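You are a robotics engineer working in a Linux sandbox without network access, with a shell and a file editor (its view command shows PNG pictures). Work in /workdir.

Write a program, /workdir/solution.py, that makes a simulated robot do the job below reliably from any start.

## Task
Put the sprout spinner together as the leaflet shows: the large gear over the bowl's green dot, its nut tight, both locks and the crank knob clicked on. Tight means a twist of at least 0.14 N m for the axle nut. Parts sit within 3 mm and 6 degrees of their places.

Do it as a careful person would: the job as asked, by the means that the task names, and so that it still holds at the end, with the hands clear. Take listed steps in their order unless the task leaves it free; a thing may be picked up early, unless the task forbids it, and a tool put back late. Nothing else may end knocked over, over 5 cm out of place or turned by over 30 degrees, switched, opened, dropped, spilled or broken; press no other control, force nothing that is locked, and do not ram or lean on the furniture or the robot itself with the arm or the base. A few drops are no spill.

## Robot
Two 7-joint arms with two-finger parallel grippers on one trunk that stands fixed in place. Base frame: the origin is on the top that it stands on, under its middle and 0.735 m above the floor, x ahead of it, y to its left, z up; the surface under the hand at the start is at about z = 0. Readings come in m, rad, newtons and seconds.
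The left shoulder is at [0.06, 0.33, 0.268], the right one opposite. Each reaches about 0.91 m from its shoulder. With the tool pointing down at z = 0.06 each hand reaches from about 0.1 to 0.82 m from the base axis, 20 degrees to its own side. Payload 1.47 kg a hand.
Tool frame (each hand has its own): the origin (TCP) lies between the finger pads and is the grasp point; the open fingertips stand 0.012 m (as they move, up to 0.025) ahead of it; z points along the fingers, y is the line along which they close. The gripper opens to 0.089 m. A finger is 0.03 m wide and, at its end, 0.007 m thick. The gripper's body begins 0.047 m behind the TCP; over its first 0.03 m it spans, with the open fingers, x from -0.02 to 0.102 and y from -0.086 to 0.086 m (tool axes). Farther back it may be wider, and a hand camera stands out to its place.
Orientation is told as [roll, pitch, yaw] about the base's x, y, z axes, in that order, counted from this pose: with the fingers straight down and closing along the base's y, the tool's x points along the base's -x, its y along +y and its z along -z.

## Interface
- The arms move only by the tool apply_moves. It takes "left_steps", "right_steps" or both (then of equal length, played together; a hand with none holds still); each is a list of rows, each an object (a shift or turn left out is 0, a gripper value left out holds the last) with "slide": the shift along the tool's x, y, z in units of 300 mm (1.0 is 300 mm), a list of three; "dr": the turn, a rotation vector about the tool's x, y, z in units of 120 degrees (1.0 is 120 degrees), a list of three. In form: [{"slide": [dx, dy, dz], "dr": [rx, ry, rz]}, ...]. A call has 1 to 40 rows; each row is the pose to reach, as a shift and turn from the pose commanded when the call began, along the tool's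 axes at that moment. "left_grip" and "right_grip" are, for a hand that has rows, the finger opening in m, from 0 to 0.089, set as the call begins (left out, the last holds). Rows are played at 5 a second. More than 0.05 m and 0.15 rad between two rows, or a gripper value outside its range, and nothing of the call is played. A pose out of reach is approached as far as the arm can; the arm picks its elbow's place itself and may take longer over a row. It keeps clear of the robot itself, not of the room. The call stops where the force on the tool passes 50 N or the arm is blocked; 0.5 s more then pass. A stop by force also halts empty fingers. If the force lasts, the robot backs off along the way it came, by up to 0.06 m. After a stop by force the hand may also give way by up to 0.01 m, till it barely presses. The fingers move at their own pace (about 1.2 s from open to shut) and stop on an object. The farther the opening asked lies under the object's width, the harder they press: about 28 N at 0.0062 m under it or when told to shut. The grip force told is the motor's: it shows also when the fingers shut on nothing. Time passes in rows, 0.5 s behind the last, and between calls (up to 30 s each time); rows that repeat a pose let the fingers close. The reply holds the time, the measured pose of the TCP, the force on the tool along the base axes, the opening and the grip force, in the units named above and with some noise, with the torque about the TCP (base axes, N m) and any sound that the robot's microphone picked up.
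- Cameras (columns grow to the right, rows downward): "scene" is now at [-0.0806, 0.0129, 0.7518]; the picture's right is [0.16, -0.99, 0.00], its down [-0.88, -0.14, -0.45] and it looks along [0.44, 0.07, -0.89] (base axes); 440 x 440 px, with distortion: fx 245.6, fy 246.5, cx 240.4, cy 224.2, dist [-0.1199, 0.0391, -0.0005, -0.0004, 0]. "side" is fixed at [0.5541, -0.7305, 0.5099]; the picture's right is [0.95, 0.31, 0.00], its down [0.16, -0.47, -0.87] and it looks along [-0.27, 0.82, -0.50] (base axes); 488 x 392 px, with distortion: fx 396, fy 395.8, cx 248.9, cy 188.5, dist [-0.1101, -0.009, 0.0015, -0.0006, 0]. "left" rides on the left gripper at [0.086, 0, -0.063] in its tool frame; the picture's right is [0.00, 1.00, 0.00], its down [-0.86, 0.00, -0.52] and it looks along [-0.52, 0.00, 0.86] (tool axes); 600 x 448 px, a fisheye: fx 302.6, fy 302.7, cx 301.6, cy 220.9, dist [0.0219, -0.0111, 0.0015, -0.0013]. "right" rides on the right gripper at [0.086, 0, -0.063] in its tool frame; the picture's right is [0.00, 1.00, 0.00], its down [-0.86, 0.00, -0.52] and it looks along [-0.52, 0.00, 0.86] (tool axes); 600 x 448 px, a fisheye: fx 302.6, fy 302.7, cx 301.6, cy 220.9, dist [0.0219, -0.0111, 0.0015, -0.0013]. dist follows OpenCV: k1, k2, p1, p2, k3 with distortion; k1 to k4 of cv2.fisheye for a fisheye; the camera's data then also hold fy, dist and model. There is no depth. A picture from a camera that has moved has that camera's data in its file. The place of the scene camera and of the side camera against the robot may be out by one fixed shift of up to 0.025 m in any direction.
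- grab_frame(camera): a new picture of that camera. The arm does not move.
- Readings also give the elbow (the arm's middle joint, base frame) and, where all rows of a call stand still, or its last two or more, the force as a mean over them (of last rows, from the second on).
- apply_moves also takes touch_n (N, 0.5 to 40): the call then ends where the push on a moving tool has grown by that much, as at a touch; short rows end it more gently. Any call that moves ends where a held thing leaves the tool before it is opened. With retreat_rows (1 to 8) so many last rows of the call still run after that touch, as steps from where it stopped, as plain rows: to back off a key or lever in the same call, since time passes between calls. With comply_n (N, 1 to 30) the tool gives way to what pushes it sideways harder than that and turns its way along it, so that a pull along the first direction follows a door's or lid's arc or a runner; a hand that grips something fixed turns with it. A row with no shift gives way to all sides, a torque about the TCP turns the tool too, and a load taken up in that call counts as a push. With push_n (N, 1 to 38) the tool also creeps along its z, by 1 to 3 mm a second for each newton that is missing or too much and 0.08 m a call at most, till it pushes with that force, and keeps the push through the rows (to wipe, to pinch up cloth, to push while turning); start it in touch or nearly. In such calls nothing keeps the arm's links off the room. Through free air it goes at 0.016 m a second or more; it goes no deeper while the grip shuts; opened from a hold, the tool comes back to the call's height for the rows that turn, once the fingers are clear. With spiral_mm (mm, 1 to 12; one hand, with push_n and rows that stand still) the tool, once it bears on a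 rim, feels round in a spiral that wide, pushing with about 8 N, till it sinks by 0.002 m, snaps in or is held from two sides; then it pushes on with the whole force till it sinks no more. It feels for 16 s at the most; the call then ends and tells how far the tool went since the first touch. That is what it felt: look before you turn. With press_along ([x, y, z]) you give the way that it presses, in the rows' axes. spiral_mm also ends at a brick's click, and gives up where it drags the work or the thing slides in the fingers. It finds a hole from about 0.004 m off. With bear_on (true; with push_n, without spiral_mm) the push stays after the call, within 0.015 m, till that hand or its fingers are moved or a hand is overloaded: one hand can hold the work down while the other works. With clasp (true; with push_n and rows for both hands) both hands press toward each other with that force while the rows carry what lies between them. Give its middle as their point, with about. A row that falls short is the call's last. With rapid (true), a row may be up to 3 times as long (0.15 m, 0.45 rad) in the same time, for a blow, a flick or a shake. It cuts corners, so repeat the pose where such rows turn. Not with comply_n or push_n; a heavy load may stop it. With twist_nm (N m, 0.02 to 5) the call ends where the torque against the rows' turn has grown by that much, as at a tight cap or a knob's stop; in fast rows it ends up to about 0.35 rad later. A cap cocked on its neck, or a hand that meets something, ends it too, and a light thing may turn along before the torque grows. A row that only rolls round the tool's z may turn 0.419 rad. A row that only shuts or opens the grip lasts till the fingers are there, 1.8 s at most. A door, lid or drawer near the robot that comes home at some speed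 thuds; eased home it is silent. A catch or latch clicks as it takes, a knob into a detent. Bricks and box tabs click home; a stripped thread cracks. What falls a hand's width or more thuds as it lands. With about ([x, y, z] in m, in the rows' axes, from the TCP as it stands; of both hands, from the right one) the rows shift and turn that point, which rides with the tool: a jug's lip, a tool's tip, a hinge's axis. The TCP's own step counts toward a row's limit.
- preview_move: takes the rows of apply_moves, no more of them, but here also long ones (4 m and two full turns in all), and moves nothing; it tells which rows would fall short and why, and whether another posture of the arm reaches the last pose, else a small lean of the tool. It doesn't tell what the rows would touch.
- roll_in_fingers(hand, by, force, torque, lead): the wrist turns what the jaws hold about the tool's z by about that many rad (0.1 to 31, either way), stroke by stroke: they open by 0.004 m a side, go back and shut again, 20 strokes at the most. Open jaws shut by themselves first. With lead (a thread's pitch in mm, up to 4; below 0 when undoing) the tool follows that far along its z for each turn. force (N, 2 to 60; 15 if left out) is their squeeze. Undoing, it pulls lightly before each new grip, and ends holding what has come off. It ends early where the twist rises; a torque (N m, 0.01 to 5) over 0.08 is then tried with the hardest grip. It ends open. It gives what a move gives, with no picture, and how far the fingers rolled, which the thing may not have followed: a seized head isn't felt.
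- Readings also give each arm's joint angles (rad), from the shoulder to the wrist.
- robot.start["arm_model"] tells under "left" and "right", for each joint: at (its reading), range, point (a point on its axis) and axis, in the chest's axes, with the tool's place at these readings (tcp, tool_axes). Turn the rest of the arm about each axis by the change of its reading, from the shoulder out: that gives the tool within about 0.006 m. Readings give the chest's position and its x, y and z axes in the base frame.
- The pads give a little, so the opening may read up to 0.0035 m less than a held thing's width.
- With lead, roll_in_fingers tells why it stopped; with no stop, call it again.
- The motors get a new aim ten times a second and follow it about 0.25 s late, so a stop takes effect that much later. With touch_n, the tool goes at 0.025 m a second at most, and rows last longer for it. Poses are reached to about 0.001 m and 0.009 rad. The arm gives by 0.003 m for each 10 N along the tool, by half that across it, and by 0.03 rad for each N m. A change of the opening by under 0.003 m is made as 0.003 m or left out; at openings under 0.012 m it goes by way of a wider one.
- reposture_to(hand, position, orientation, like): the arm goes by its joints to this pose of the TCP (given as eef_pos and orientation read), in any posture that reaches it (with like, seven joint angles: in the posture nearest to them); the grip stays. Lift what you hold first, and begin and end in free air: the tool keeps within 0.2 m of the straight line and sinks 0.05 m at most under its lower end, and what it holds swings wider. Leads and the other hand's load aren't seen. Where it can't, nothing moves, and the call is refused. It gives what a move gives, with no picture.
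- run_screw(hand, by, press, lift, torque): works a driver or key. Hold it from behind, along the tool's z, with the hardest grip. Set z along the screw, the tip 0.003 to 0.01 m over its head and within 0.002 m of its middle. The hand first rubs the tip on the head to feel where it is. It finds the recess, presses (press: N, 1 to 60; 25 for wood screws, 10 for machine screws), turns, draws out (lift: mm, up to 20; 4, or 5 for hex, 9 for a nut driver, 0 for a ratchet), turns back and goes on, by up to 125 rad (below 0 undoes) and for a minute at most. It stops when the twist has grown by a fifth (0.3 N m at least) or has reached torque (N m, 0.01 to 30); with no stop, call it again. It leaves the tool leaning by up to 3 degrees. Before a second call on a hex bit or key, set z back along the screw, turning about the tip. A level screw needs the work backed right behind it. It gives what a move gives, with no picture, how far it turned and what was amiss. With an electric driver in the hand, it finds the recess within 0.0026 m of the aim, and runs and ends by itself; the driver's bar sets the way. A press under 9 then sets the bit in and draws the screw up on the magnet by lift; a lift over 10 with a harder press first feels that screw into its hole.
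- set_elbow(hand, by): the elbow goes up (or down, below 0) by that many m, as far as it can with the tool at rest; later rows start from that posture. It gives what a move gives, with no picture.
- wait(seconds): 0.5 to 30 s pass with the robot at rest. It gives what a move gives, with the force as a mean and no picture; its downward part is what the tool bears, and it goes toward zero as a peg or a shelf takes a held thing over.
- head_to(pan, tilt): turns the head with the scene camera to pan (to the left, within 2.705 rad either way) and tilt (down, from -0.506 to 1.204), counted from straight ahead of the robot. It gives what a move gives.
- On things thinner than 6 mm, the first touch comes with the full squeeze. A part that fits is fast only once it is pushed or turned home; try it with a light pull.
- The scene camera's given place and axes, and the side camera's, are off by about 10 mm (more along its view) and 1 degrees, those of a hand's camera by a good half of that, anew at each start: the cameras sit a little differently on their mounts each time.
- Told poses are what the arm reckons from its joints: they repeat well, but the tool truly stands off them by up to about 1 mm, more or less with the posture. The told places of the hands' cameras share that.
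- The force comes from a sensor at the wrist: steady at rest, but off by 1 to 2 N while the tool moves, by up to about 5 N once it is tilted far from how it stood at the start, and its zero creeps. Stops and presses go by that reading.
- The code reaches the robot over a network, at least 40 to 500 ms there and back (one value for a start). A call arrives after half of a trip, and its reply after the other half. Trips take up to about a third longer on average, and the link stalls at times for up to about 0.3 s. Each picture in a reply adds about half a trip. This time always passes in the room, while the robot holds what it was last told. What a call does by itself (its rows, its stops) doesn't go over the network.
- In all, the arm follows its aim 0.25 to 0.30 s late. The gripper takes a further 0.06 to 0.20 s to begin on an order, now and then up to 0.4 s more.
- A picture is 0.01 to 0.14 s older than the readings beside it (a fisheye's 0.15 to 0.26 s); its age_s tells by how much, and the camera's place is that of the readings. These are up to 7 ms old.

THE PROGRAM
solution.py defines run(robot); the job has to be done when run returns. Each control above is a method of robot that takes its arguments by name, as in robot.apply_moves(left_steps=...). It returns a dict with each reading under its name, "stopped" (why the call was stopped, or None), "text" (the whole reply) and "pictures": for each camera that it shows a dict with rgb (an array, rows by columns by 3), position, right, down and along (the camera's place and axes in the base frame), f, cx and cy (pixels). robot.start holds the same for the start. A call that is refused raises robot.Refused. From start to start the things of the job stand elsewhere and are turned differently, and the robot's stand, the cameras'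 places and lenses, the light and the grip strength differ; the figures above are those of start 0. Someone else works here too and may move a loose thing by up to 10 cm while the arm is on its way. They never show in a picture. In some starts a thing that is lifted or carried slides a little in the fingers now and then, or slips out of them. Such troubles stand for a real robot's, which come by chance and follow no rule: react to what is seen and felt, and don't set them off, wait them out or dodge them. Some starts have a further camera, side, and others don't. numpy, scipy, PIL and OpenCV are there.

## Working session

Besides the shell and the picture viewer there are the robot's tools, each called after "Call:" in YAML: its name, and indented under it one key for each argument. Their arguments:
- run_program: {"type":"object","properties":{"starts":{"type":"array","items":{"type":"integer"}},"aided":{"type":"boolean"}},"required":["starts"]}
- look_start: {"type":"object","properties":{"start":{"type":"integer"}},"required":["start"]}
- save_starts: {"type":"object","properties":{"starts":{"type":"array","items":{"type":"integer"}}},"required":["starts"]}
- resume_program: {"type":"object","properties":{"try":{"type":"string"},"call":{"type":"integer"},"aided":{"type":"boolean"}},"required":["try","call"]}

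Start 0 reads:
time: 0.0
left_eef_pos: [0.4067, 0.4652, 0.2788]
left_orientation: [0.0, 0.0, 0.0]
left_contact_force: [0.0, 0.0, 0.0]
left_moment: [0.0, 0.0, 0.0]
left_finger_gap: 0.0888
left_grasp_force: 0.0
left_joint angles: [-0.637, -0.367, 0.229, 2.25, 0.086, 1.251, 2.693]
left_elbow: [0.0209, 0.286, 0.5599]
right_eef_pos: [0.391, 0.0225, 0.3628]
right_orientation: [0.0, 0.0, 0.0]
right_contact_force: [0.0, 0.0, 0.0]
right_moment: [0.0, 0.0, 0.0]
right_finger_gap: 0.0888
right_grasp_force: 0.0
right_joint angles: [0.707, 0.026, 0.112, 1.625, -0.003, 1.492, -2.323]
right_elbow: [0.1023, -0.2869, 0.56]
chest position: [-0.0001, 0.0, 0.268]
chest axes: [[1.0, 0.0004, 0.0], [-0.0004, 1.0, 0.0], [0.0, 0.0, 1.0]]
head pan, tilt: [0.162, 1.108]
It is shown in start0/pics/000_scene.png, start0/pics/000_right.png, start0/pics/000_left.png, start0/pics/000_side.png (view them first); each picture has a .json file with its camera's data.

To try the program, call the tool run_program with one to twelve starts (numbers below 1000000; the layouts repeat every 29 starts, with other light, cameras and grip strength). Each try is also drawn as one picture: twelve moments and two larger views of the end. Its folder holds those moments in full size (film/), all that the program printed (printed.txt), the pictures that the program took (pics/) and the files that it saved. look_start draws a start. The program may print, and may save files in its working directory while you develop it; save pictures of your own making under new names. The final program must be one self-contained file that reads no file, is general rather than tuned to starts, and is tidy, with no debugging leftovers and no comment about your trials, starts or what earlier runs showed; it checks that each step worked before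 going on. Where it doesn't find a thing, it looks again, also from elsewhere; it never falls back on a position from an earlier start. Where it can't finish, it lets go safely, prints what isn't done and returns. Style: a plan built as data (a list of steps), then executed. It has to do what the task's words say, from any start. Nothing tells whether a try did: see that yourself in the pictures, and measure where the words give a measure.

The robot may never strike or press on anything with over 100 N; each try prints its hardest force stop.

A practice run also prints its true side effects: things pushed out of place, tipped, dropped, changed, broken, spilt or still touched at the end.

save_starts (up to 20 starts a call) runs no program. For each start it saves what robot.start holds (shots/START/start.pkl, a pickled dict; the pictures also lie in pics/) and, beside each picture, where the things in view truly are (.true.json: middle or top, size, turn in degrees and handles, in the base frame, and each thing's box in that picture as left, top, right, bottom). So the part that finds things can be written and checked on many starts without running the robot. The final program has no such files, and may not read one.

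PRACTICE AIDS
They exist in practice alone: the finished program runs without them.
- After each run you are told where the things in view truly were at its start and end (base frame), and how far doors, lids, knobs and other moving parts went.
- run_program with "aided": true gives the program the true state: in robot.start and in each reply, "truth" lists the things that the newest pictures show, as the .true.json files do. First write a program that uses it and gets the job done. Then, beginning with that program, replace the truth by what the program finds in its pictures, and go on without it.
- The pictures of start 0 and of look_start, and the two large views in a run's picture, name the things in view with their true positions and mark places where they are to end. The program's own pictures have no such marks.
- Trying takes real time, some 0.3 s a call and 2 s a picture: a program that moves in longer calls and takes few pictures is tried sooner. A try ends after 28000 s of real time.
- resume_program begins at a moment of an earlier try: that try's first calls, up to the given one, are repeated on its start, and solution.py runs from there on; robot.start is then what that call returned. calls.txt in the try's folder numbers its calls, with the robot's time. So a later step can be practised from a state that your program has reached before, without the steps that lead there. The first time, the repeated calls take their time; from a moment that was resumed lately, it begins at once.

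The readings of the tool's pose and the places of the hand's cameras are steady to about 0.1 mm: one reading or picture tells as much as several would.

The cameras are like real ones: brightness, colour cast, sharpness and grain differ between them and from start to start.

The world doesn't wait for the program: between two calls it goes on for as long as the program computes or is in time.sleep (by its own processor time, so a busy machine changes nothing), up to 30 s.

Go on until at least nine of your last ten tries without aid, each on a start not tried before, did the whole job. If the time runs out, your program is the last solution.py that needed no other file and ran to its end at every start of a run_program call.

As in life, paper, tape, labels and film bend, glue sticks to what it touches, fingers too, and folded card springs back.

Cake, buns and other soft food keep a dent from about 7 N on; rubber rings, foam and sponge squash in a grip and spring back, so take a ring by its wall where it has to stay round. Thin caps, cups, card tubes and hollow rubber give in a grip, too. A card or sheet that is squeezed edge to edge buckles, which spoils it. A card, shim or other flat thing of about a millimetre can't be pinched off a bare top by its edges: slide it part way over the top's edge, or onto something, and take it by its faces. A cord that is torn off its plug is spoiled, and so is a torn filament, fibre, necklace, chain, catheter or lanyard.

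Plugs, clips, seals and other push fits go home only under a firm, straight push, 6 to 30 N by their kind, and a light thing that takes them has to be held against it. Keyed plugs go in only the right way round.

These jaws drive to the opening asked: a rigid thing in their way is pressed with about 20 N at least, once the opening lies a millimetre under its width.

```bash
cd /workdir; ls -laR . | head -50; for f in start0/pics/*.json; do echo $f; cat $f; echo; done; nproc; free -g; python3 -c "import cv2, scipy, numpy, PIL; print(cv2.__version__, scipy.__version__, numpy.__version__, PIL.__version__)"; python3 --version; pip list 2>/dev/null
```

```text
.:
total 16
drwxr-xr-x  4 agent agent 4096 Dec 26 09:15 .
drwxr-xr-x 22 root  root  4096 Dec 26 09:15 ..
drwxr-xr-x  2 agent agent 4096 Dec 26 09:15 pics
drwxr-xr-x  3 agent agent 4096 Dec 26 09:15 start0

./pics:
total 8
drwxr-xr-x 2 agent agent 4096 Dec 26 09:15 .
drwxr-xr-x 4 agent agent 4096 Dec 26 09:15 ..

./start0:
total 12
drwxr-xr-x 3 agent agent 4096 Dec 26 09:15 .
drwxr-xr-x 4 agent agent 4096 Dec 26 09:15 ..
drwxr-xr-x 2 agent agent 4096 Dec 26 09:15 pics

./start0/pics:
total 1360
drwxr-xr-x 2 agent agent   4096 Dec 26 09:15 .
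drwxr-xr-x 3 agent agent   4096 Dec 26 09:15 ..
-rw-r--r-- 1 agent agent    272 Jan  1  1970 000_left.json
-rw-r--r-- 1 agent agent 396466 Jan  1  1970 000_left.png
-rw-r--r-- 1 agent agent    274 Jan  1  1970 000_right.json
-rw-r--r-- 1 agent agent 420014 Jan  1  1970 000_right.png
-rw-r--r-- 1 agent agent    279 Jan  1  1970 000_scene.json
-rw-r--r-- 1 agent agent 291494 Jan  1  1970 000_scene.png
-rw-r--r-- 1 agent agent    276 Jan  1  1970 000_side.json
-rw-r--r-- 1 agent agent 251989 Jan  1  1970 000_side.png
start0/pics/000_left.json
{"position": [0.3202, 0.4644, 0.3439], "right": [-0.0004, 1.0, 0.0003], "down": [0.8557, 0.0002, 0.5176], "along": [0.5176, 0.0004, -0.8557], "f": 302.6, "cx": 301.6, "cy": 220.9, "fy": 302.7, "dist": [0.0219, -0.0111, 0.0015, -0.0013], "model": "fisheye", "age_s": 0.222}
start0/pics/000_right.json
{"position": [0.3054, 0.0232, 0.4262], "right": [-0.0005, 1.0, -0.0007], "down": [0.8556, 0.0008, 0.5176], "along": [0.5176, -0.0003, -0.8556], "f": 302.6, "cx": 301.6, "cy": 220.9, "fy": 302.7, "dist": [0.0219, -0.0111, 0.0015, -0.0013], "model": "fisheye", "age_s": 0.179}
start0/pics/000_scene.json
{"position": [-0.0806, 0.0129, 0.7518], "right": [0.1615, -0.9869, 0.0], "down": [-0.8831, -0.1445, -0.4463], "along": [0.4405, 0.0721, -0.8949], "f": 245.6, "cx": 240.4, "cy": 224.2, "fy": 246.5, "dist": [-0.1199, 0.0391, -0.0005, -0.0004, 0], "model": "radial", "age_s": 0.045}
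start0/pics/000_side.json
{"position": [0.5541, -0.7305, 0.5099], "right": [0.9495, 0.3136, 0.0], "down": [0.156, -0.4722, -0.8676], "along": [-0.2721, 0.8238, -0.4973], "f": 396.0, "cx": 248.9, "cy": 188.5, "fy": 395.8, "dist": [-0.1101, -0.009, 0.0015, -0.0006, 0], "model": "radial", "age_s": 0.078}
2
               total        used        free      shared  buff/cache   available
Mem:               3           0           3           0           0           3
Swap:              0           0           0
4.12.0 1.16.1 2.3.5 12.3.0
Python 3.13.15
```

View /workdir/start0/pics/000_scene.png

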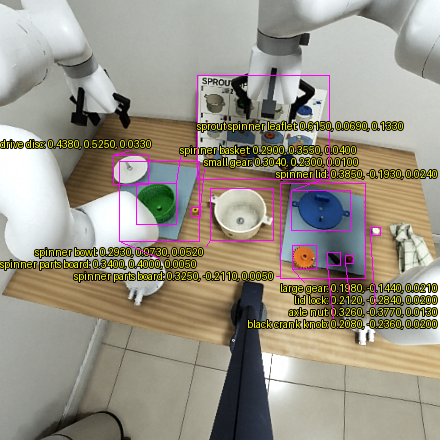

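View /workdir/start0/pics/000_right.png

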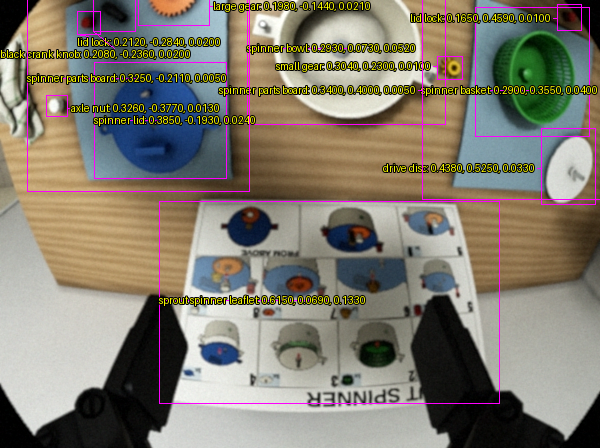

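View /workdir/start0/pics/000_left.png

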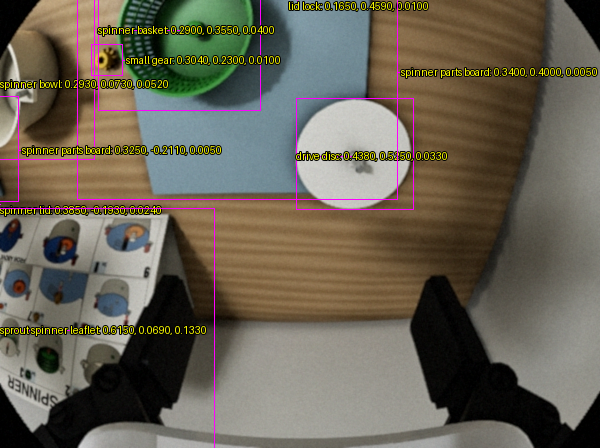

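View /workdir/start0/pics/000_side.png

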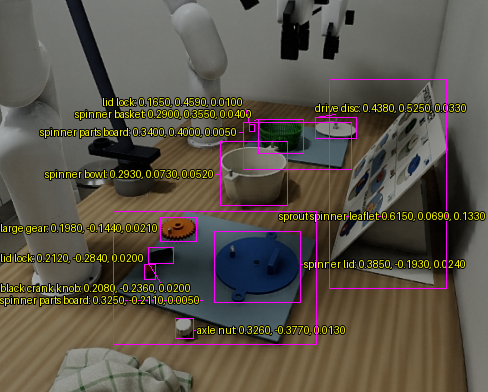

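Call:
save_starts:
  starts: [0,1,2,3,4,5,6,7,8,9,10,11,12,13,14,15,16,17,18,19]

```text
shots/0: start.pkl, pics/000_scene.true.json, pics/000_right.true.json, pics/000_left.true.json, pics/000_side.true.json
shots/1: start.pkl, pics/000_scene.true.json, pics/000_right.true.json, pics/000_left.true.json, pics/000_side.true.json
shots/2: start.pkl, pics/000_scene.true.json, pics/000_right.true.json, pics/000_left.true.json, pics/000_side.true.json
shots/3: start.pkl, pics/000_scene.true.json, pics/000_right.true.json, pics/000_left.true.json, pics/000_side.true.json
shots/4: start.pkl, pics/000_scene.true.json, pics/000_right.true.json, pics/000_left.true.json, pics/000_side.true.json
shots/5: start.pkl, pics/000_scene.true.json, pics/000_right.true.json, pics/000_left.true.json, pics/000_side.true.json
shots/6: start.pkl, pics/000_scene.true.json, pics/000_right.true.json, pics/000_left.true.json, pics/000_side.true.json
shots/7: start.pkl, pics/000_scene.true.json, pics/000_right.true.json, pics/000_left.true.json, pics/000_side.true.json
shots/8: start.pkl, pics/000_scene.true.json, pics/000_right.true.json, pics/000_left.true.json, pics/000_side.true.json
shots/9: start.pkl, pics/000_scene.true.json, pics/000_right.true.json, pics/000_left.true.json, pics/000_side.true.json
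shots/10: start.pkl, pics/000_scene.true.json, pics/000_right.true.json, pics/000_left.true.json, pics/000_side.true.json
shots/11: start.pkl, pics/000_scene.true.json, pics/000_right.true.json, pics/000_left.true.json, pics/000_side.true.json
shots/12: start.pkl, pics/000_scene.true.json, pics/000_right.true.json, pics/000_left.true.json, pics/000_side.true.json
shots/13: start.pkl, pics/000_scene.true.json, pics/000_right.true.json, pics/000_left.true.json, pics/000_side.true.json
shots/14: start.pkl, pics/000_scene.true.json, pics/000_right.true.json, pics/000_left.true.json, pics/000_side.true.json
shots/15: start.pkl, pics/000_scene.true.json, pics/000_right.true.json, pics/000_left.true.json, pics/000_side.true.json
shots/16: start.pkl, pics/000_scene.true.json, pics/000_right.true.json, pics/000_left.true.json, pics/000_side.true.json
shots/17: start.pkl, pics/000_scene.true.json, pics/000_right.true.json, pics/000_left.true.json, pics/000_side.true.json
shots/18: start.pkl, pics/000_scene.true.json, pics/000_right.true.json, pics/000_left.true.json, pics/000_side.true.json
shots/19: start.pkl, pics/000_scene.true.json, pics/000_right.true.json, pics/000_left.true.json, pics/000_side.true.json
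```

Call:
save_starts:
  starts: [20,21,22,23,24,25,26,27,28]

```text
shots/20: start.pkl, pics/000_scene.true.json, pics/000_right.true.json, pics/000_left.true.json, pics/000_side.true.json
shots/21: start.pkl, pics/000_scene.true.json, pics/000_right.true.json, pics/000_left.true.json, pics/000_side.true.json
shots/22: start.pkl, pics/000_scene.true.json, pics/000_right.true.json, pics/000_left.true.json, pics/000_side.true.json
shots/23: start.pkl, pics/000_scene.true.json, pics/000_right.true.json, pics/000_left.true.json, pics/000_side.true.json
shots/24: start.pkl, pics/000_scene.true.json, pics/000_right.true.json, pics/000_left.true.json, pics/000_side.true.json
shots/25: start.pkl, pics/000_scene.true.json, pics/000_right.true.json, pics/000_left.true.json, pics/000_side.true.json
shots/26: start.pkl, pics/000_scene.true.json, pics/000_right.true.json, pics/000_left.true.json, pics/000_side.true.json
shots/27: start.pkl, pics/000_scene.true.json, pics/000_right.true.json, pics/000_left.true.json, pics/000_side.true.json
shots/28: start.pkl, pics/000_scene.true.json, pics/000_right.true.json, pics/000_left.true.json, pics/000_side.true.json
```

```bash
cd /workdir; ls -R shots/0 shots/1; cat shots/0/pics/000_scene.true.json; echo; python3 -c "
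import pickle
s=pickle.load(open('shots/0/start.pkl','rb'))
for k,v in s.items():
    if k=='pictures':
        for c,p in v.items(): print(c,{a:(b if a!='rgb' else b.shape) for a,b in p.items()})
    else: print(k,repr(v))
"
```

```text
shots/0:
pics
start.pkl

shots/0/pics:
000_left.json
000_left.png
000_left.true.json
000_right.json
000_right.png
000_right.true.json
000_scene.json
000_scene.png
000_scene.true.json
000_side.json
000_side.png
000_side.true.json

shots/1:
pics
start.pkl

shots/1/pics:
000_left.json
000_left.png
000_left.true.json
000_right.json
000_right.png
000_right.true.json
000_scene.json
000_scene.png
000_scene.true.json
000_side.json
000_side.png
000_side.true.json
{"time_s": 0.0, "things": [{"name": "spinner bowl", "centre": [0.293, 0.073, 0.052], "size": [0.206, 0.158, 0.103], "yaw": -105.0, "tilt": 0, "foot_top_z": [0.0, 0.103], "box": [210, 188, 273, 240]}, {"name": "spinner basket", "centre": [0.29, 0.355, 0.04], "size": [0.134, 0.134, 0.06], "yaw": 76.0, "tilt": 0, "foot_top_z": [0.01, 0.07], "box": [136, 183, 176, 224]}, {"name": "drive disc", "centre": [0.438, 0.525, 0.033], "size": [0.134, 0.134, 0.046], "yaw": -84.0, "tilt": 0, "foot_top_z": [0.01, 0.056], "box": [113, 155, 148, 184]}, {"name": "spinner lid", "centre": [0.385, -0.193, 0.024], "size": [0.206, 0.158, 0.029], "yaw": -92.0, "tilt": 0, "foot_top_z": [0.01, 0.039], "box": [291, 190, 350, 230]}, {"name": "small gear", "centre": [0.304, 0.23, 0.01], "size": [0.029, 0.028, 0.019], "yaw": 129.0, "tilt": 0, "foot_top_z": [0.0, 0.019], "box": [191, 207, 200, 216]}, {"name": "large gear", "centre": [0.198, -0.144, 0.021], "size": [0.074, 0.074, 0.021], "yaw": -102.0, "tilt": 0, "foot_top_z": [0.01, 0.031], "box": [292, 245, 316, 269]}, {"name": "lid lock", "centre": [0.165, 0.459, 0.01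], "size": [0.018, 0.018, 0.02], "yaw": -115.0, "tilt": 0, "foot_top_z": [0.0, 0.02]}, {"name": "lid lock", "centre": [0.212, -0.284, 0.02], "size": [0.018, 0.018, 0.02], "yaw": 116.0, "tilt": 0, "foot_top_z": [0.01, 0.03], "box": [345, 255, 353, 263]}, {"name": "axle nut", "centre": [0.326, -0.377, 0.013], "size": [0.025, 0.025, 0.026], "yaw": -43.0, "tilt": 0, "foot_top_z": [0.0, 0.026], "box": [370, 227, 380, 235]}, {"name": "black crank knob", "centre": [0.208, -0.236, 0.02], "size": [0.019, 0.019, 0.044], "yaw": -7.0, "tilt": 90, "foot_top_z": [0.01, 0.029], "box": [327, 252, 340, 265]}, {"name": "spinner parts board", "centre": [0.34, 0.4, 0.005], "size": [0.27, 0.3, 0.01], "yaw": -90.0, "tilt": 0, "foot_top_z": [0.0, 0.01], "box": [119, 161, 199, 241]}, {"name": "sprout spinner leaflet", "centre": [0.615, 0.069, 0.133], "size": [0.42, 0.193, 0.265], "yaw": -91.0, "tilt": 0, "foot_top_z": [0.0, 0.265], "box": [197, 75, 329, 179]}, {"name": "spinner parts board", "centre": [0.325, -0.211, 0.005], "size": [0.27, 0.3, 0.01], "yaw": -92.0, "tilt": 0, "foot_top_z": [0.0, 0.01], "box": [280, 183, 365, 278]}]}
stopped None
text 'time: 0.0\nleft_eef_pos: [0.4067, 0.4652, 0.2788]\nleft_orientation: [0.0, 0.0, 0.0]\nleft_contact_force: [0.0, 0.0, 0.0]\nleft_moment: [0.0, 0.0, 0.0]\nleft_finger_gap: 0.0888\nleft_grasp_force: 0.0\nleft_joint angles: [-0.637, -0.367, 0.229, 2.25, 0.086, 1.251, 2.693]\nleft_elbow: [0.0209, 0.286, 0.5599]\nright_eef_pos: [0.391, 0.0225, 0.3628]\nright_orientation: [0.0, 0.0, 0.0]\nright_contact_force: [0.0, 0.0, 0.0]\nright_moment: [0.0, 0.0, 0.0]\nright_finger_gap: 0.0888\nright_grasp_force: 0.0\nright_joint angles: [0.707, 0.026, 0.112, 1.625, -0.003, 1.492, -2.323]\nright_elbow: [0.1023, -0.2869, 0.56]\nchest position: [-0.0001, 0.0, 0.268]\nchest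 axes: [[1.0, 0.0004, 0.0], [-0.0004, 1.0, 0.0], [0.0, 0.0, 1.0]]\nhead pan, tilt: [0.162, 1.108]'
time 0.0
left_eef_pos [0.4067, 0.4652, 0.2788]
left_orientation [0.0, 0.0, 0.0]
left_contact_force [0.0, 0.0, 0.0]
left_moment [0.0, 0.0, 0.0]
left_finger_gap 0.0888
left_grasp_force 0.0
left_joint angles [-0.637, -0.367, 0.229, 2.25, 0.086, 1.251, 2.693]
left_elbow [0.0209, 0.286, 0.5599]
right_eef_pos [0.391, 0.0225, 0.3628]
right_orientation [0.0, 0.0, 0.0]
right_contact_force [0.0, 0.0, 0.0]
right_moment [0.0, 0.0, 0.0]
right_finger_gap 0.0888
right_grasp_force 0.0
right_joint angles [0.707, 0.026, 0.112, 1.625, -0.003, 1.492, -2.323]
right_elbow [0.1023, -0.2869, 0.56]
chest position [-0.0001, 0.0, 0.268]
chest axes [[1.0, 0.0004, 0.0], [-0.0004, 1.0, 0.0], [0.0, 0.0, 1.0]]
head pan, tilt [0.162, 1.108]
scene {'position': array([-0.0806,  0.0129,  0.7518]), 'right': array([ 0.1615, -0.9869,  0.    ]), 'down': array([-0.8831, -0.1445, -0.4463]), 'along': array([ 0.4405,  0.0721, -0.8949]), 'f': 245.6, 'cx': 240.4, 'cy': 224.2, 'fy': 246.5, 'dist': array([-0.1199,  0.0391, -0.0005, -0.0004,  0.    ]), 'model': 'radial', 'age_s': 0.045, 'rgb': (440, 440, 3)}
right {'position': array([0.3054, 0.0232, 0.4262]), 'right': array([-5.e-04,  1.e+00, -7.e-04]), 'down': array([8.556e-01, 8.000e-04, 5.176e-01]), 'along': array([ 5.176e-01, -3.000e-04, -8.556e-01]), 'f': 302.6, 'cx': 301.6, 'cy': 220.9, 'fy': 302.7, 'dist': array([ 0.0219, -0.0111,  0.0015, -0.0013]), 'model': 'fisheye', 'age_s': 0.179, 'rgb': (448, 600, 3)}
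left {'position': array([0.3202, 0.4644, 0.3439]), 'right': array([-4.e-04,  1.e+00,  3.e-04]), 'down': array([8.557e-01, 2.000e-04, 5.176e-01]), 'along': array([ 5.176e-01,  4.000e-04, -8.557e-01]), 'f': 302.6, 'cx': 301.6, 'cy': 220.9, 'fy': 302.7, 'dist': array([ 0.0219, -0.0111,  0.0015, -0.0013]), 'model': 'fisheye', 'age_s': 0.222, 'rgb': (448, 600, 3)}
side {'position': array([ 0.5541, -0.7305,  0.5099]), 'right': array([0.9495, 0.3136, 0.    ]), 'down': array([ 0.156 , -0.4722, -0.8676]), 'along': array([-0.2721,  0.8238, -0.4973]), 'f': 396.0, 'cx': 248.9, 'cy': 188.5, 'fy': 395.8, 'dist': array([-0.1101, -0.009 ,  0.0015, -0.0006,  0.    ]), 'model': 'radial', 'age_s': 0.078, 'rgb': (392, 488, 3)}
arm_model {'left': {'at': [-0.6367, -0.36739, 0.22934, 2.24955, 0.08587, 1.25192, 2.69234], 'range': [[-3.05433, 3.05433], [-2.02458, 2.05949], [-3.05433, 3.05433], [-0.05236, 3.15905], [-3.05433, 3.05433], [-1.65806, 3.10669], [-3.05433, 3.05433]], 'point': [[0.06, 0.33, 0.0], [0.06, 0.33, 0.0], [-0.0246, 0.2674, 0.2735], [0.0209, 0.2862, 0.2918], [0.3385, 0.432, 0.2577], [0.3385, 0.432, 0.2577], [0.4069, 0.465, 0.1607]], 'axis': [[0.0, 0.0, -1.0], [-0.5946, 0.804, 0.0], [0.2888, 0.2135, -0.9333], [-0.4085, 0.9091, 0.0816], [-0.8552, -0.4125, 0.3137], [-0.4343, 0.9007, 0.0002], [0.0003, -0.0001, 1.0]], 'slides': [False, False, False, False, False, False, False], 'tcp': [0.4069, 0.465, 0.0109], 'tool_axes': [[-1.0, -0.0001, 0.0003], [-0.0001, 1.0, 0.0001], [-0.0003, 0.0001, -1.0]]}, 'right': {'at': [0.70756, 0.02548, 0.11118, 1.6249, -0.00297, 1.49208, -2.32303], 'range': [[-3.05433, 3.05433], [-2.02458, 2.05949], [-3.05433, 3.05433], [-0.05236, 3.15905], [-3.05433, 3.05433], [-1.65806, 3.10669], [-3.05433, 3.05433]], 'point': [[0.06, -0.33, 0.0], [0.06, -0.33, 0.0],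 [0.0657, -0.3251, 0.2929], [0.1015, -0.2868, 0.2916], [0.3391, -0.0331, 0.3417], [0.3391, -0.0331, 0.3417], [0.391, 0.0223, 0.2446]], 'axis': [[0.0, 0.0, 1.0], [-0.65, 0.76, 0.0], [0.0194, 0.0166, 0.9997], [-0.7302, 0.6832, 0.0028], [0.6809, 0.728, -0.0793], [-0.7304, 0.6831, -0.0001], [-0.0003, -0.0005, -1.0]], 'slides': [False, False, False, False, False, False, False], 'tcp': [0.391, 0.0223, 0.0949], 'tool_axes': [[-1.0, -0.0002, 0.0003], [-0.0002, 1.0, -0.0005], [-0.0003, -0.0005, -1.0]]}}
```

```bash
cd /workdir; mkdir -p dev view; cat > dev/truths.py <<'E'
import json,glob,pickle,sys
def truth(s):
    d={}
    out=[]
    for f in sorted(glob.glob(f'/workdir/shots/{s}/pics/*.true.json')):
        for t in json.load(open(f))['things']:
            k=(t['name'],tuple(t['centre']))
            if k not in d:
                d[k]=t; out.append(t)
    return out
if __name__=='__main__':
    for s in range(29):
        st=pickle.load(open(f'/workdir/shots/{s}/start.pkl','rb'))
        print('==',s,list(st['pictures']),st['left_eef_pos'],st['right_eef_pos'],st['chest position'],st['head pan, tilt'])
        for t in sorted(truth(s),key=lambda t:t['name']):
            print('  ',t['name'],t['centre'],t['size'],t['yaw'],t['tilt'],t['foot_top_z'],{k:v for k,v in t.items() if k not in('name','centre','size','yaw','tilt','foot_top_z','box')})
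E
python3 dev/truths.py | head -220
```

```text
== 0 ['scene', 'right', 'left', 'side'] [0.4067, 0.4652, 0.2788] [0.391, 0.0225, 0.3628] [-0.0001, 0.0, 0.268] [0.162, 1.108]
   axle nut [0.326, -0.377, 0.013] [0.025, 0.025, 0.026] -43.0 0 [0.0, 0.026] {}
   black crank knob [0.208, -0.236, 0.02] [0.019, 0.019, 0.044] -7.0 90 [0.01, 0.029] {}
   drive disc [0.438, 0.525, 0.033] [0.134, 0.134, 0.046] -84.0 0 [0.01, 0.056] {}
   large gear [0.198, -0.144, 0.021] [0.074, 0.074, 0.021] -102.0 0 [0.01, 0.031] {}
   lid lock [0.165, 0.459, 0.01] [0.018, 0.018, 0.02] -115.0 0 [0.0, 0.02] {}
   lid lock [0.212, -0.284, 0.02] [0.018, 0.018, 0.02] 116.0 0 [0.01, 0.03] {}
   small gear [0.304, 0.23, 0.01] [0.029, 0.028, 0.019] 129.0 0 [0.0, 0.019] {}
   spinner basket [0.29, 0.355, 0.04] [0.134, 0.134, 0.06] 76.0 0 [0.01, 0.07] {}
   spinner bowl [0.293, 0.073, 0.052] [0.206, 0.158, 0.103] -105.0 0 [0.0, 0.103] {}
   spinner lid [0.385, -0.193, 0.024] [0.206, 0.158, 0.029] -92.0 0 [0.01, 0.039] {}
   spinner parts board [0.34, 0.4, 0.005] [0.27, 0.3, 0.01] -90.0 0 [0.0, 0.01] {}
   spinner parts board [0.325, -0.211, 0.005] [0.27, 0.3, 0.01] -92.0 0 [0.0, 0.01] {}
   sprout spinner leaflet [0.615, 0.069, 0.133] [0.42, 0.193, 0.265] -91.0 0 [0.0, 0.265] {}
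== 1 ['scene', 'right', 'left', 'side'] [0.367, 0.1368, 0.3528] [0.423, -0.1885, 0.2729] [0.0, -0.0, 0.268] [-0.173, 1.018]
   axle nut [0.22, -0.383, 0.023] [0.025, 0.025, 0.026] 100.0 0 [0.01, 0.036] {}
   black crank knob [0.283, -0.414, 0.02] [0.019, 0.019, 0.044] 147.0 90 [0.01, 0.029] {}
   drive disc [0.463, 0.287, 0.033] [0.134, 0.134, 0.046] -40.0 0 [0.01, 0.056] {}
   large gear [0.236, -0.296, 0.021] [0.074, 0.074, 0.021] 68.0 0 [0.01, 0.031] {}
   lid lock [0.346, 0.299, 0.02] [0.018, 0.018, 0.02] -11.0 0 [0.01, 0.03] {}
   lid lock [0.296, -0.586, 0.01] [0.018, 0.018, 0.02] 60.0 0 [0.0, 0.02] {}
   small gear [0.336, 0.05, 0.01] [0.029, 0.028, 0.019] -148.0 0 [0.0, 0.019] {}
   spinner basket [0.222, 0.097, 0.04] [0.134, 0.134, 0.06] -12.0 0 [0.01, 0.07] {}
   spinner bowl [0.292, -0.126, 0.052] [0.206, 0.158, 0.103] -89.0 0 [0.0, 0.103] {}
   spinner lid [0.489, -0.428, 0.024] [0.206, 0.158, 0.029] -171.0 6 [-0.002, 0.05] {}
   spinner parts board [0.344, 0.2, 0.005] [0.27, 0.3, 0.01] -90.0 0 [0.0, 0.01] {}
   spinner parts board [0.337, -0.409, 0.005] [0.27, 0.3, 0.01] -93.0 0 [0.0, 0.01] {}
   sprout spinner leaflet [0.619, -0.103, 0.133] [0.42, 0.193, 0.265] -93.0 0 [0.0, 0.265] {}
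== 2 ['scene', 'right', 'left', 'side'] [0.3232, 0.3311, 0.3591] [0.4625, -0.0204, 0.3526] [-0.0001, 0.0002, 0.2679] [0.126, 1.201]
   axle nut [0.385, -0.403, 0.013] [0.025, 0.025, 0.026] 62.0 180 [0.0, 0.026] {}
   black crank knob [0.46, -0.011, 0.01] [0.019, 0.019, 0.044] -151.0 90 [0.0, 0.019] {}
   drive disc [0.427, 0.496, 0.033] [0.134, 0.134, 0.046] -34.0 0 [0.01, 0.056] {}
   large gear [0.163, -0.153, 0.016] [0.074, 0.074, 0.021] -76.0 9 [-0.001, 0.034] {}
   lid lock [0.167, 0.2, 0.01] [0.018, 0.018, 0.02] -51.0 0 [0.0, 0.02] {}
   lid lock [0.172, -0.255, 0.01] [0.018, 0.018, 0.02] -120.0 0 [0.0, 0.02] {}
   small gear [0.464, 0.192, 0.01] [0.029, 0.028, 0.019] 134.0 0 [0.0, 0.019] {}
   spinner basket [0.237, 0.348, 0.04] [0.134, 0.134, 0.06] -101.0 0 [0.01, 0.07] {}
   spinner bowl [0.312, 0.094, 0.052] [0.206, 0.158, 0.103] -83.0 0 [0.0, 0.103] {}
   spinner lid [0.376, -0.166, 0.024] [0.206, 0.158, 0.029] -72.0 0 [0.01, 0.039] {}
   spinner parts board [0.312, 0.395, 0.005] [0.27, 0.3, 0.01] -101.0 0 [0.0, 0.01] {}
   spinner parts board [0.34, -0.22, 0.005] [0.27, 0.3, 0.01] -90.0 0 [0.0, 0.01] {}
   sprout spinner leaflet [0.618, 0.118, 0.133] [0.42, 0.193, 0.265] -87.0 0 [0.0, 0.265] {}
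== 3 ['scene', 'right', 'left', 'side'] [0.4303, 0.1709, 0.2672] [0.4037, -0.2256, 0.2974] [0.0001, 0.0001, 0.2681] [-0.229, 0.951]
   axle nut [0.19, -0.296, 0.013] [0.025, 0.025, 0.026] -47.0 0 [0.0, 0.026] {}
   black crank knob [0.19, -0.556, 0.019] [0.019, 0.019, 0.044] -41.0 90 [0.008, 0.031] {}
   drive disc [0.378, 0.291, 0.032] [0.134, 0.134, 0.046] -101.0 9 [-0.004, 0.068] {}
   large gear [0.205, -0.404, 0.019] [0.074, 0.074, 0.021] 151.0 14 [-0.003, 0.042] {}
   lid lock [0.485, 0.13, 0.01] [0.018, 0.018, 0.02] -48.0 0 [0.0, 0.02] {}
   lid lock [0.275, -0.712, 0.01] [0.018, 0.018, 0.02] 65.0 0 [0.0, 0.02] {}
   small gear [0.149, 0.209, 0.017] [0.029, 0.028, 0.019] 42.0 44 [-0.003, 0.037] {}
   spinner basket [0.197, 0.078, 0.04] [0.134, 0.134, 0.06] 69.0 0 [0.01, 0.07] {}
   spinner bowl [0.348, -0.209, 0.052] [0.206, 0.158, 0.103] -74.0 0 [0.0, 0.103] {}
   spinner lid [0.427, -0.571, 0.024] [0.206, 0.158, 0.029] -8.0 0 [0.01, 0.039] {}
   spinner parts board [0.32, 0.137, 0.005] [0.27, 0.3, 0.01] -81.0 0 [0.0, 0.01] {}
   spinner parts board [0.322, -0.544, 0.005] [0.27, 0.3, 0.01] -90.0 0 [0.0, 0.01] {}
   sprout spinner leaflet [0.61, -0.232, 0.133] [0.42, 0.193, 0.265] -87.0 0 [0.0, 0.265] {}
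== 4 ['scene', 'right', 'left', 'side'] [0.3162, 0.0502, 0.3751] [0.3716, -0.2759, 0.3572] [-0.0, -0.0001, 0.2679] [-0.293, 1.086]
   axle nut [0.461, -0.328, 0.013] [0.025, 0.025, 0.026] -105.0 0 [0.0, 0.026] {}
   black crank knob [0.344, -0.412, 0.019] [0.019, 0.019, 0.044] -135.0 90 [0.008, 0.031] {}
   drive disc [0.215, 0.229, 0.03] [0.134, 0.134, 0.046] -75.0 7 [-0.002, 0.063] {}
   large gear [0.143, -0.463, 0.016] [0.074, 0.074, 0.021] -109.0 8 [-0.001, 0.033] {}
   lid lock [0.368, 0.032, 0.02] [0.018, 0.018, 0.02] 28.0 0 [0.01, 0.03] {}
   lid lock [0.21, -0.589, 0.02] [0.018, 0.018, 0.02] -103.0 0 [0.01, 0.03] {}
   small gear [0.444, -0.011, 0.02] [0.029, 0.028, 0.019] -109.0 0 [0.01, 0.029] {}
   spinner basket [0.22, 0.033, 0.04] [0.134, 0.134, 0.06] 180.0 0 [0.01, 0.07] {}
   spinner bowl [0.294, -0.213, 0.052] [0.206, 0.158, 0.103] -86.0 0 [0.0, 0.103] {}
   spinner lid [0.421, -0.586, 0.024] [0.206, 0.158, 0.029] -62.0 0 [0.01, 0.039] {}
   spinner parts board [0.323, 0.074, 0.005] [0.27, 0.3, 0.01] -88.0 0 [0.0, 0.01] {}
   spinner parts board [0.324, -0.5, 0.005] [0.27, 0.3, 0.01] -92.0 0 [0.0, 0.01] {}
   sprout spinner leaflet [0.622, -0.194, 0.133] [0.42, 0.193, 0.265] -92.0 0 [0.0, 0.265] {}
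== 5 ['scene', 'right', 'left', 'side'] [0.452, 0.0988, 0.2784] [0.3925, -0.2444, 0.3193] [0.0001, 0.0001, 0.268] [-0.304, 1.201]
   axle nut [0.442, -0.321, 0.013] [0.025, 0.025, 0.026] 69.0 0 [0.0, 0.026] {}
   black crank knob [0.318, -0.35, 0.01] [0.019, 0.019, 0.044] 167.0 90 [0.0, 0.019] {}
   drive disc [0.201, 0.233, 0.033] [0.134, 0.134, 0.046] -108.0 0 [0.01, 0.056] {}
   large gear [0.162, -0.433, 0.016] [0.074, 0.074, 0.021] 152.0 9 [-0.002, 0.034] {}
   lid lock [0.156, -0.006, 0.01] [0.018, 0.018, 0.02] 154.0 0 [0.0, 0.02] {}
   lid lock [0.249, -0.699, 0.01] [0.018, 0.018, 0.02] -16.0 0 [0.0, 0.02] {}
   small gear [0.441, 0.022, 0.02] [0.029, 0.028, 0.019] -107.0 0 [0.01, 0.029] {}
   spinner basket [0.451, 0.204, 0.04] [0.134, 0.134, 0.06] -58.0 0 [0.01, 0.07] {}
   spinner bowl [0.341, -0.171, 0.052] [0.206, 0.158, 0.103] -86.0 0 [0.0, 0.103] {}
   spinner lid [0.4, -0.5, 0.024] [0.206, 0.158, 0.029] -90.0 0 [0.01, 0.039] {}
   spinner parts board [0.338, 0.116, 0.005] [0.27, 0.3, 0.01] -92.0 0 [0.0, 0.01] {}
   spinner parts board [0.34, -0.52, 0.005] [0.27, 0.3, 0.01] -90.0 0 [0.0, 0.01] {}
   sprout spinner leaflet [0.617, -0.186, 0.133] [0.42, 0.193, 0.265] -91.0 0 [0.0, 0.265] {}
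== 6 ['scene', 'right', 'left', 'side'] [0.4044, 0.2238, 0.3268] [0.3834, -0.0812, 0.3507] [0.0002, -0.0, 0.268] [-0.019, 1.08]
   axle nut [0.321, -0.508, 0.013] [0.025, 0.025, 0.026] 27.0 0 [0.0, 0.026] {}
   black crank knob [0.151, -0.388, 0.013] [0.019, 0.019, 0.044] 136.0 104 [-0.005, 0.031] {}
   drive disc [0.453, 0.335, 0.033] [0.134, 0.134, 0.046] 92.0 0 [0.01, 0.056] {}
   large gear [0.24, -0.23, 0.021] [0.074, 0.074, 0.021] -93.0 0 [0.01, 0.031] {}
   lid lock [0.179, 0.122, 0.01] [0.018, 0.018, 0.02] -176.0 0 [0.0, 0.02] {}
   lid lock [0.155, -0.21, 0.009] [0.018, 0.018, 0.02] -93.0 90 [-0.002, 0.019] {}
   small gear [0.225, 0.458, 0.01] [0.029, 0.028, 0.019] 98.0 0 [0.0, 0.019] {}
   spinner basket [0.188, 0.22, 0.04] [0.134, 0.134, 0.06] 176.0 0 [0.01, 0.07] {}
   spinner bowl [0.34, -0.023, 0.052] [0.206, 0.158, 0.103] -123.0 0 [0.0, 0.103] {}
   spinner lid [0.438, -0.354, 0.024] [0.206, 0.158, 0.029] 168.0 0 [0.01, 0.039] {}
   spinner parts board [0.33, 0.294, 0.005] [0.27, 0.3, 0.01] -89.0 0 [0.0, 0.01] {}
   spinner parts board [0.32, -0.32, 0.005] [0.27, 0.3, 0.01] -93.0 0 [0.0, 0.01] {}
   sprout spinner leaflet [0.624, -0.007, 0.133] [0.42, 0.193, 0.265] -91.0 0 [0.0, 0.265] {}
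== 7 ['scene', 'right', 'left', 'side'] [0.413, 0.2101, 0.3384] [0.423, -0.1872, 0.3149] [-0.0002, 0.0001, 0.2682] [-0.314, 1.059]
   axle nut [0.415, -0.261, 0.013] [0.025, 0.025, 0.026] 135.0 0 [0.0, 0.026] {}
   black crank knob [0.157, -0.241, 0.01] [0.019, 0.019, 0.044] -85.0 90 [0.0, 0.019] {}
   drive disc [0.451, 0.232, 0.033] [0.134, 0.134, 0.046] -12.0 0 [0.01, 0.056] {}
   large gear [0.154, -0.562, 0.018] [0.074, 0.074, 0.021] 31.0 11 [-0.002, 0.038] {}
   lid lock [0.222, 0.257, 0.02] [0.018, 0.018, 0.02] 178.0 0 [0.01, 0.03] {}
   lid lock [0.224, -0.41, 0.02] [0.018, 0.018, 0.02] 174.0 0 [0.01, 0.03] {}
   small gear [0.373, 0.056, 0.015] [0.029, 0.028, 0.019] 57.0 29 [-0.003, 0.034] {}
   spinner basket [0.164, 0.156, 0.037] [0.134, 0.134, 0.06] 6.0 7 [-0.002, 0.076] {}
   spinner bowl [0.346, -0.099, 0.052] [0.206, 0.158, 0.103] -75.0 0 [0.0, 0.103] {}
   spinner lid [0.45, -0.429, 0.024] [0.206, 0.158, 0.029] 8.0 0 [0.01, 0.039] {}
   spinner parts board [0.34, 0.2, 0.005] [0.27, 0.3, 0.01] -90.0 0 [0.0, 0.01] {}
   spinner parts board [0.304, -0.45, 0.005] [0.27, 0.3, 0.01] -81.0 0 [0.0, 0.01] {}
   sprout spinner leaflet [0.622, -0.081, 0.133] [0.42, 0.193, 0.265] -93.0 0 [0.0, 0.265] {}
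== 8 ['scene', 'right', 'left', 'side'] [0.384, 0.0773, 0.2938] [0.4503, -0.3327, 0.2789] [0.0001, -0.0, 0.2679] [-0.342, 1.037]
   axle nut [0.169, -0.534, 0.023] [0.025, 0.025, 0.026] 155.0 0 [0.01, 0.036] {}
   black crank knob [0.286, -0.455, 0.019] [0.019, 0.019, 0.044] -96.0 90 [0.008, 0.031] {}
   drive disc [0.387, 0.193, 0.033] [0.134, 0.134, 0.046] -166.0 0 [0.01, 0.056] {}
   large gear [0.112, -0.468, 0.016] [0.074, 0.074, 0.021] -78.0 8 [0.0, 0.032] {}
   lid lock [0.238, 0.264, 0.01] [0.018, 0.018, 0.02] 135.0 0 [0.0, 0.02] {}
   lid lock [0.337, -0.43, 0.02] [0.018, 0.018, 0.02] 89.0 0 [0.01, 0.03] {}
   small gear [0.271, 0.185, 0.02] [0.029, 0.028, 0.019] 125.0 0 [0.01, 0.029] {}
   spinner basket [0.264, 0.006, 0.04] [0.134, 0.134, 0.06] 165.0 0 [0.01, 0.07] {}
   spinner bowl [0.323, -0.214, 0.052] [0.206, 0.158, 0.103] -74.0 0 [0.0, 0.103] {}
   spinner lid [0.438, -0.591, 0.024] [0.206, 0.158, 0.029] -35.0 0 [0.01, 0.039] {}
   spinner parts board [0.323, 0.081, 0.005] [0.27, 0.3, 0.01] -90.0 0 [0.0, 0.01] {}
   spinner parts board [0.311, -0.559, 0.005] [0.27, 0.3, 0.01] -82.0 0 [0.0, 0.01] {}
   sprout spinner leaflet [0.614, -0.22, 0.133] [0.42, 0.193, 0.265] -91.0 0 [0.0, 0.265] {}
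== 9 ['scene', 'right', 'left', 'side'] [0.3875, 0.0574, 0.3343] [0.4169, -0.3476, 0.308] [0.0, -0.0001, 0.2679] [-0.283, 0.993]
   axle nut [0.162, -0.496, 0.013] [0.025, 0.025, 0.026] -17.0 0 [0.0, 0.026] {}
   black crank knob [0.227, -0.632, 0.019] [0.019, 0.019, 0.044] 109.0 90 [0.008, 0.031] {}
   drive disc [0.457, 0.2, 0.033] [0.134, 0.134, 0.046] -167.0 0 [0.01, 0.056] {}
   large gear [0.177, -0.398, 0.018] [0.074, 0.074, 0.021] -162.0 12 [-0.002, 0.038] {}
   lid lock [0.222, 0.252, 0.01] [0.018, 0.018, 0.02] -117.0 0 [0.0, 0.02] {}
   lid lock [0.32, -0.644, 0.02] [0.018, 0.018, 0.02] -70.0 0 [0.01, 0.03] {}
   small gear [0.157, 0.028, 0.01] [0.029, 0.028, 0.019] -23.0 0 [0.0, 0.019] {}
   spinner basket [0.297, 0.004, 0.04] [0.134, 0.134, 0.06] -55.0 0 [0.01, 0.07] {}
   spinner bowl [0.293, -0.228, 0.052] [0.206, 0.158, 0.103] -94.0 0 [0.0, 0.103] {}
   spinner lid [0.4, -0.5, 0.024] [0.206, 0.158, 0.029] -90.0 0 [0.01, 0.039] {}
   spinner parts board [0.34, 0.1, 0.005] [0.27, 0.3, 0.01] -90.0 0 [0.0, 0.01] {}
   spinner parts board [0.34, -0.52, 0.005] [0.27, 0.3, 0.01] -90.0 0 [0.0, 0.01] {}
   sprout spinner leaflet [0.623, -0.218, 0.133] [0.42, 0.193, 0.265] -90.0 0 [0.0, 0.265] {}
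== 10 ['scene', 'right', 'left', 'side'] [0.4371, 0.3417, 0.2937] [0.4625, -0.0168, 0.3692] [-0.0001, 0.0001, 0.268] [-0.187, 1.082]
   axle nut [0.158, -0.264, 0.013] [0.025, 0.025, 0.026] -38.0 0 [0.0, 0.026] {}
   black crank knob [0.424, -0.188, 0.01] [0.019, 0.019, 0.044] -134.0 90 [0.0, 0.019] {}
   drive disc [0.494, 0.206, 0.031] [0.134, 0.134, 0.046] 22.0 8 [-0.004, 0.066] {}
   large gear [0.158, -0.481, 0.017] [0.074, 0.074, 0.021] 104.0 10 [-0.001, 0.035] {}
   lid lock [0.277, 0.374, 0.01] [0.018, 0.018, 0.02] 73.0 0 [0.0, 0.02] {}
   lid lock [0.222, -0.248, 0.01] [0.018, 0.018, 0.02] -44.0 0 [0.0, 0.02] {}
   small gear [0.185, 0.346, 0.01] [0.029, 0.028, 0.019] -20.0 0 [0.0, 0.019] {}
   spinner basket [0.231, 0.174, 0.04] [0.134, 0.134, 0.06] 10.0 0 [0.01, 0.07] {}
   spinner bowl [0.293, -0.086, 0.052] [0.206, 0.158, 0.103] -81.0 0 [0.0, 0.103] {}
   spinner lid [0.403, -0.391, 0.024] [0.206, 0.158, 0.029] -85.0 0 [0.01, 0.039] {}
   spinner parts board [0.329, 0.2, 0.005] [0.27, 0.3, 0.01] -88.0 0 [0.0, 0.01] {}
   sprout spinner leaflet [0.633, -0.145, 0.133] [0.42, 0.193, 0.265] -90.0 0 [0.0, 0.265] {}
== 11 ['scene', 'right', 'left', 'side'] [0.4177, 0.3327, 0.3035] [0.4984, -0.0023, 0.3342] [0.0001, 0.0001, 0.268] [0.227, 1.07]
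   axle nut [0.38, -0.377, 0.013] [0.025, 0.025, 0.026] 84.0 0 [0.0, 0.026] {}
   black crank knob [0.123, -0.169, 0.01] [0.019, 0.019, 0.044] 122.0 90 [-0.003, 0.023] {}
   drive disc [0.499, 0.496, 0.032] [0.134, 0.134, 0.046] -100.0 9 [-0.003, 0.067] {}
   large gear [0.139, -0.109, 0.016] [0.074, 0.074, 0.021] -88.0 8 [0.0, 0.032] {}
   lid lock [0.198, 0.234, 0.01] [0.018, 0.018, 0.02] 105.0 0 [0.0, 0.02] {}
   lid lock [0.203, -0.27, 0.02] [0.018, 0.018, 0.02] 111.0 0 [0.01, 0.03] {}
   small gear [0.468, 0.264, 0.015] [0.029, 0.028, 0.019] 148.0 25 [-0.003, 0.032] {}
   spinner basket [0.206, 0.47, 0.04] [0.134, 0.134, 0.06] 61.0 0 [0.01, 0.07] {}
   spinner bowl [0.348, 0.083, 0.052] [0.206, 0.158, 0.103] -98.0 0 [0.0, 0.103] {}
   spinner lid [0.381, -0.166, 0.024] [0.206, 0.158, 0.029] -90.0 0 [0.01, 0.039] {}
   spinner parts board [0.344, 0.408, 0.005] [0.27, 0.3, 0.01] -88.0 0 [0.0, 0.01] {}
   spinner parts board [0.32, -0.186, 0.005] [0.27, 0.3, 0.01] -90.0 0 [0.0, 0.01] {}
   sprout spinner leaflet [0.628, 0.066, 0.133] [0.42, 0.193, 0.265] -90.0 0 [0.0, 0.265] {}
== 12 ['scene', 'right', 'left', 'side'] [0.3514, 0.448, 0.3639] [0.4613, 0.033, 0.2935] [-0.0, -0.0001, 0.2679] [0.517, 1.052]
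   axle nut [0.159, 0.09, 0.013] [0.025, 0.025, 0.026] 7.0 0 [0.0, 0.026] {}
   black crank knob [0.355, -0.138, 0.019] [0.019, 0.019, 0.044] 96.0 90 [0.008, 0.031] {}
   drive disc [0.437, 0.724, 0.033] [0.134, 0.134, 0.046] 1.0 0 [0.01, 0.056] {}
   large gear [0.448, 0.154, 0.011] [0.074, 0.074, 0.021] 4.0 0 [0.0, 0.021] {}
   lid lock [0.321, 0.552, 0.02] [0.018, 0.018, 0.02] -31.0 0 [0.01, 0.03] {}
   lid lock [0.227, -0.165, 0.009] [0.018, 0.018, 0.02] -179.0 87 [-0.003, 0.021] {}
   small gear [0.181, 0.665, 0.02] [0.029, 0.028, 0.019] 135.0 0 [0.01, 0.029] {}
   spinner basket [0.186, 0.525, 0.04] [0.134, 0.134, 0.06] -147.0 0 [0.01, 0.07] {}
   spinner bowl [0.291, 0.311, 0.052] [0.206, 0.158, 0.103] -90.0 0 [0.0, 0.103] {}
   spinner lid [0.4, 0.0, 0.024] [0.206, 0.158, 0.029] -90.0 0 [0.01, 0.039] {}
   spinner parts board [0.34, -0.02, 0.005] [0.27, 0.3, 0.01] -90.0 0 [0.0, 0.01] {}
   spinner parts board [0.31, 0.597, 0.005] [0.27, 0.3, 0.01] -81.0 0 [0.0, 0.01] {}
   sprout spinner leaflet [0.618, 0.314, 0.133] [0.42, 0.193, 0.265] -91.0 0 [0.0, 0.265] {}
== 13 ['scene', 'right', 'left', 'side'] [0.4052, 0.223, 0.3188] [0.3768, -0.1073, 0.332] [-0.0, 0.0001, 0.268] [-0.229, 1.119]
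   axle nut [0.221, -0.278, 0.023] [0.025, 0.025, 0.026] 126.0 0 [0.01, 0.036] {}
   black crank knob [0.439, -0.46, 0.019] [0.019, 0.019, 0.044] 61.0 90 [0.008, 0.031] {}
   drive disc [0.477, 0.218, 0.033] [0.134, 0.134, 0.046] 53.0 0 [0.01, 0.056] {}
   large gear [0.326, -0.581, 0.016] [0.074, 0.074, 0.021] 166.0 9 [-0.001, 0.033] {}
   lid lock [0.216, 0.316, 0.02] [0.018, 0.018, 0.02] 45.0 0 [0.01, 0.03] {}
   lid lock [0.17, -0.238, 0.01] [0.018, 0.018, 0.02] 83.0 0 [0.0, 0.02] {}
   small gear [0.31, 0.033, 0.01] [0.029, 0.028, 0.019] -17.0 0 [0.0, 0.019] {}
   spinner basket [0.147, 0.143, 0.036] [0.134, 0.134, 0.06] -63.0 6 [-0.004, 0.076] {}
   spinner bowl [0.328, -0.111, 0.052] [0.206, 0.158, 0.103] -91.0 0 [0.0, 0.103] {}
   spinner lid [0.369, -0.341, 0.024] [0.206, 0.158, 0.029] 175.0 0 [0.01, 0.039] {}
   spinner parts board [0.335, 0.183, 0.005] [0.27, 0.3, 0.01] -93.0 0 [0.0, 0.01] {}
   sprout spinner leaflet [0.62, -0.126, 0.133] [0.42, 0.193, 0.265] -87.0 0 [0.0, 0.265] {}
== 14 ['scene', 'right', 'left', 'side'] [0.3884, 0.0489, 0.2862] [0.3856, -0.2561, 0.3358] [-0.0, -0.0, 0.2679] [-0.419, 1.049]
   axle nut [0.376, -0.349, 0.013] [0.025, 0.025, 0.026] -144.0 0 [0.0, 0.026] {}
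   black crank knob [0.133, -0.5, 0.01] [0.019, 0.019, 0.044] 85.0 90 [-0.004, 0.023] {}
   drive disc [0.462, 0.156, 0.033] [0.134, 0.134, 0.046] -88.0 0 [0.01, 0.056] {}
   large gear [0.132, -0.575, 0.016] [0.074, 0.074, 0.021] 72.0 9 [-0.001, 0.034] {}
   lid lock [0.299, 0.209, 0.02] [0.018, 0.018, 0.02] -177.0 0 [0.01, 0.03] {}
   lid lock [0.208, -0.391, 0.02] [0.018, 0.018, 0.02] 178.0 0 [0.01, 0.03] {}
   small gear [0.414, -0.051, 0.02] [0.029, 0.028, 0.019] 140.0 0 [0.01, 0.029] {}
   spinner basket [0.25, 0.038, 0.04] [0.134, 0.134, 0.06] -98.0 0 [0.01, 0.07] {}
   spinner bowl [0.283, -0.2, 0.052] [0.206, 0.158, 0.103] -97.0 0 [0.0, 0.103] {}
   spinner lid [0.415, -0.606, 0.024] [0.206, 0.158, 0.029] 110.0 0 [0.01, 0.039] {}
   spinner parts board [0.322, 0.089, 0.005] [0.27, 0.3, 0.01] -98.0 0 [0.0, 0.01] {}
   spinner parts board [0.312, -0.517, 0.005] [0.27, 0.3, 0.01] -90.0 0 [0.0, 0.01] {}
   sprout spinner leaflet [0.61, -0.231, 0.133] [0.42, 0.193, 0.265] -90.0 0 [0.0, 0.265] {}
== 15 ['scene', 'right', 'left', 'side'] [0.4335, 0.1616, 0.2681] [0.3903, -0.2486, 0.3097] [-0.0001, 0.0, 0.2682] [-0.211, 1.15]
   axle nut [0.361, -0.561, 0.023] [0.025, 0.025, 0.026] 128.0 0 [0.01, 0.036] {}
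   black crank knob [0.184, -0.236, 0.01] [0.019, 0.019, 0.044] 166.0 90 [0.0, 0.019] {}
   drive disc [0.391, 0.306, 0.033] [0.134, 0.134, 0.046] -166.0 0 [0.01, 0.056] {}
   large gear [0.164, -0.435, 0.017] [0.074, 0.074, 0.021] -78.0 10 [-0.001, 0.035] {}
   lid lock [0.343, 0.098, 0.02] [0.018, 0.018, 0.02] -53.0 0 [0.01, 0.03] {}
   lid lock [0.226, -0.557, 0.02] [0.018, 0.018, 0.02] 46.0 0 [0.01, 0.03] {}
   small gear [0.426, 0.049, 0.02] [0.029, 0.028, 0.019] -148.0 0 [0.01, 0.029] {}
   spinner basket [0.174, 0.146, 0.039] [0.134, 0.134, 0.06] -82.0 9 [-0.004, 0.081] {}
   spinner bowl [0.285, -0.092, 0.052] [0.206, 0.158, 0.103] -93.0 0 [0.0, 0.103] {}
   spinner lid [0.368, -0.364, 0.024] [0.206, 0.158, 0.029] -6.0 0 [0.01, 0.039] {}
   spinner parts board [0.336, 0.183, 0.005] [0.27, 0.3, 0.01] -92.0 0 [0.0, 0.01] {}Traceback (most recent call last):
  File "/workdir/dev/truths.py", line 16, in <module>
    print('  ',t['name'],t['centre'],t['size'],t['yaw'],t['tilt'],t['foot_top_z'],{k:v for k,v in t.items() if k not in('name','centre','size','yaw','tilt','foot_top_z','box')})
                                     ~^^^^^^^^
KeyError: 'size'
```

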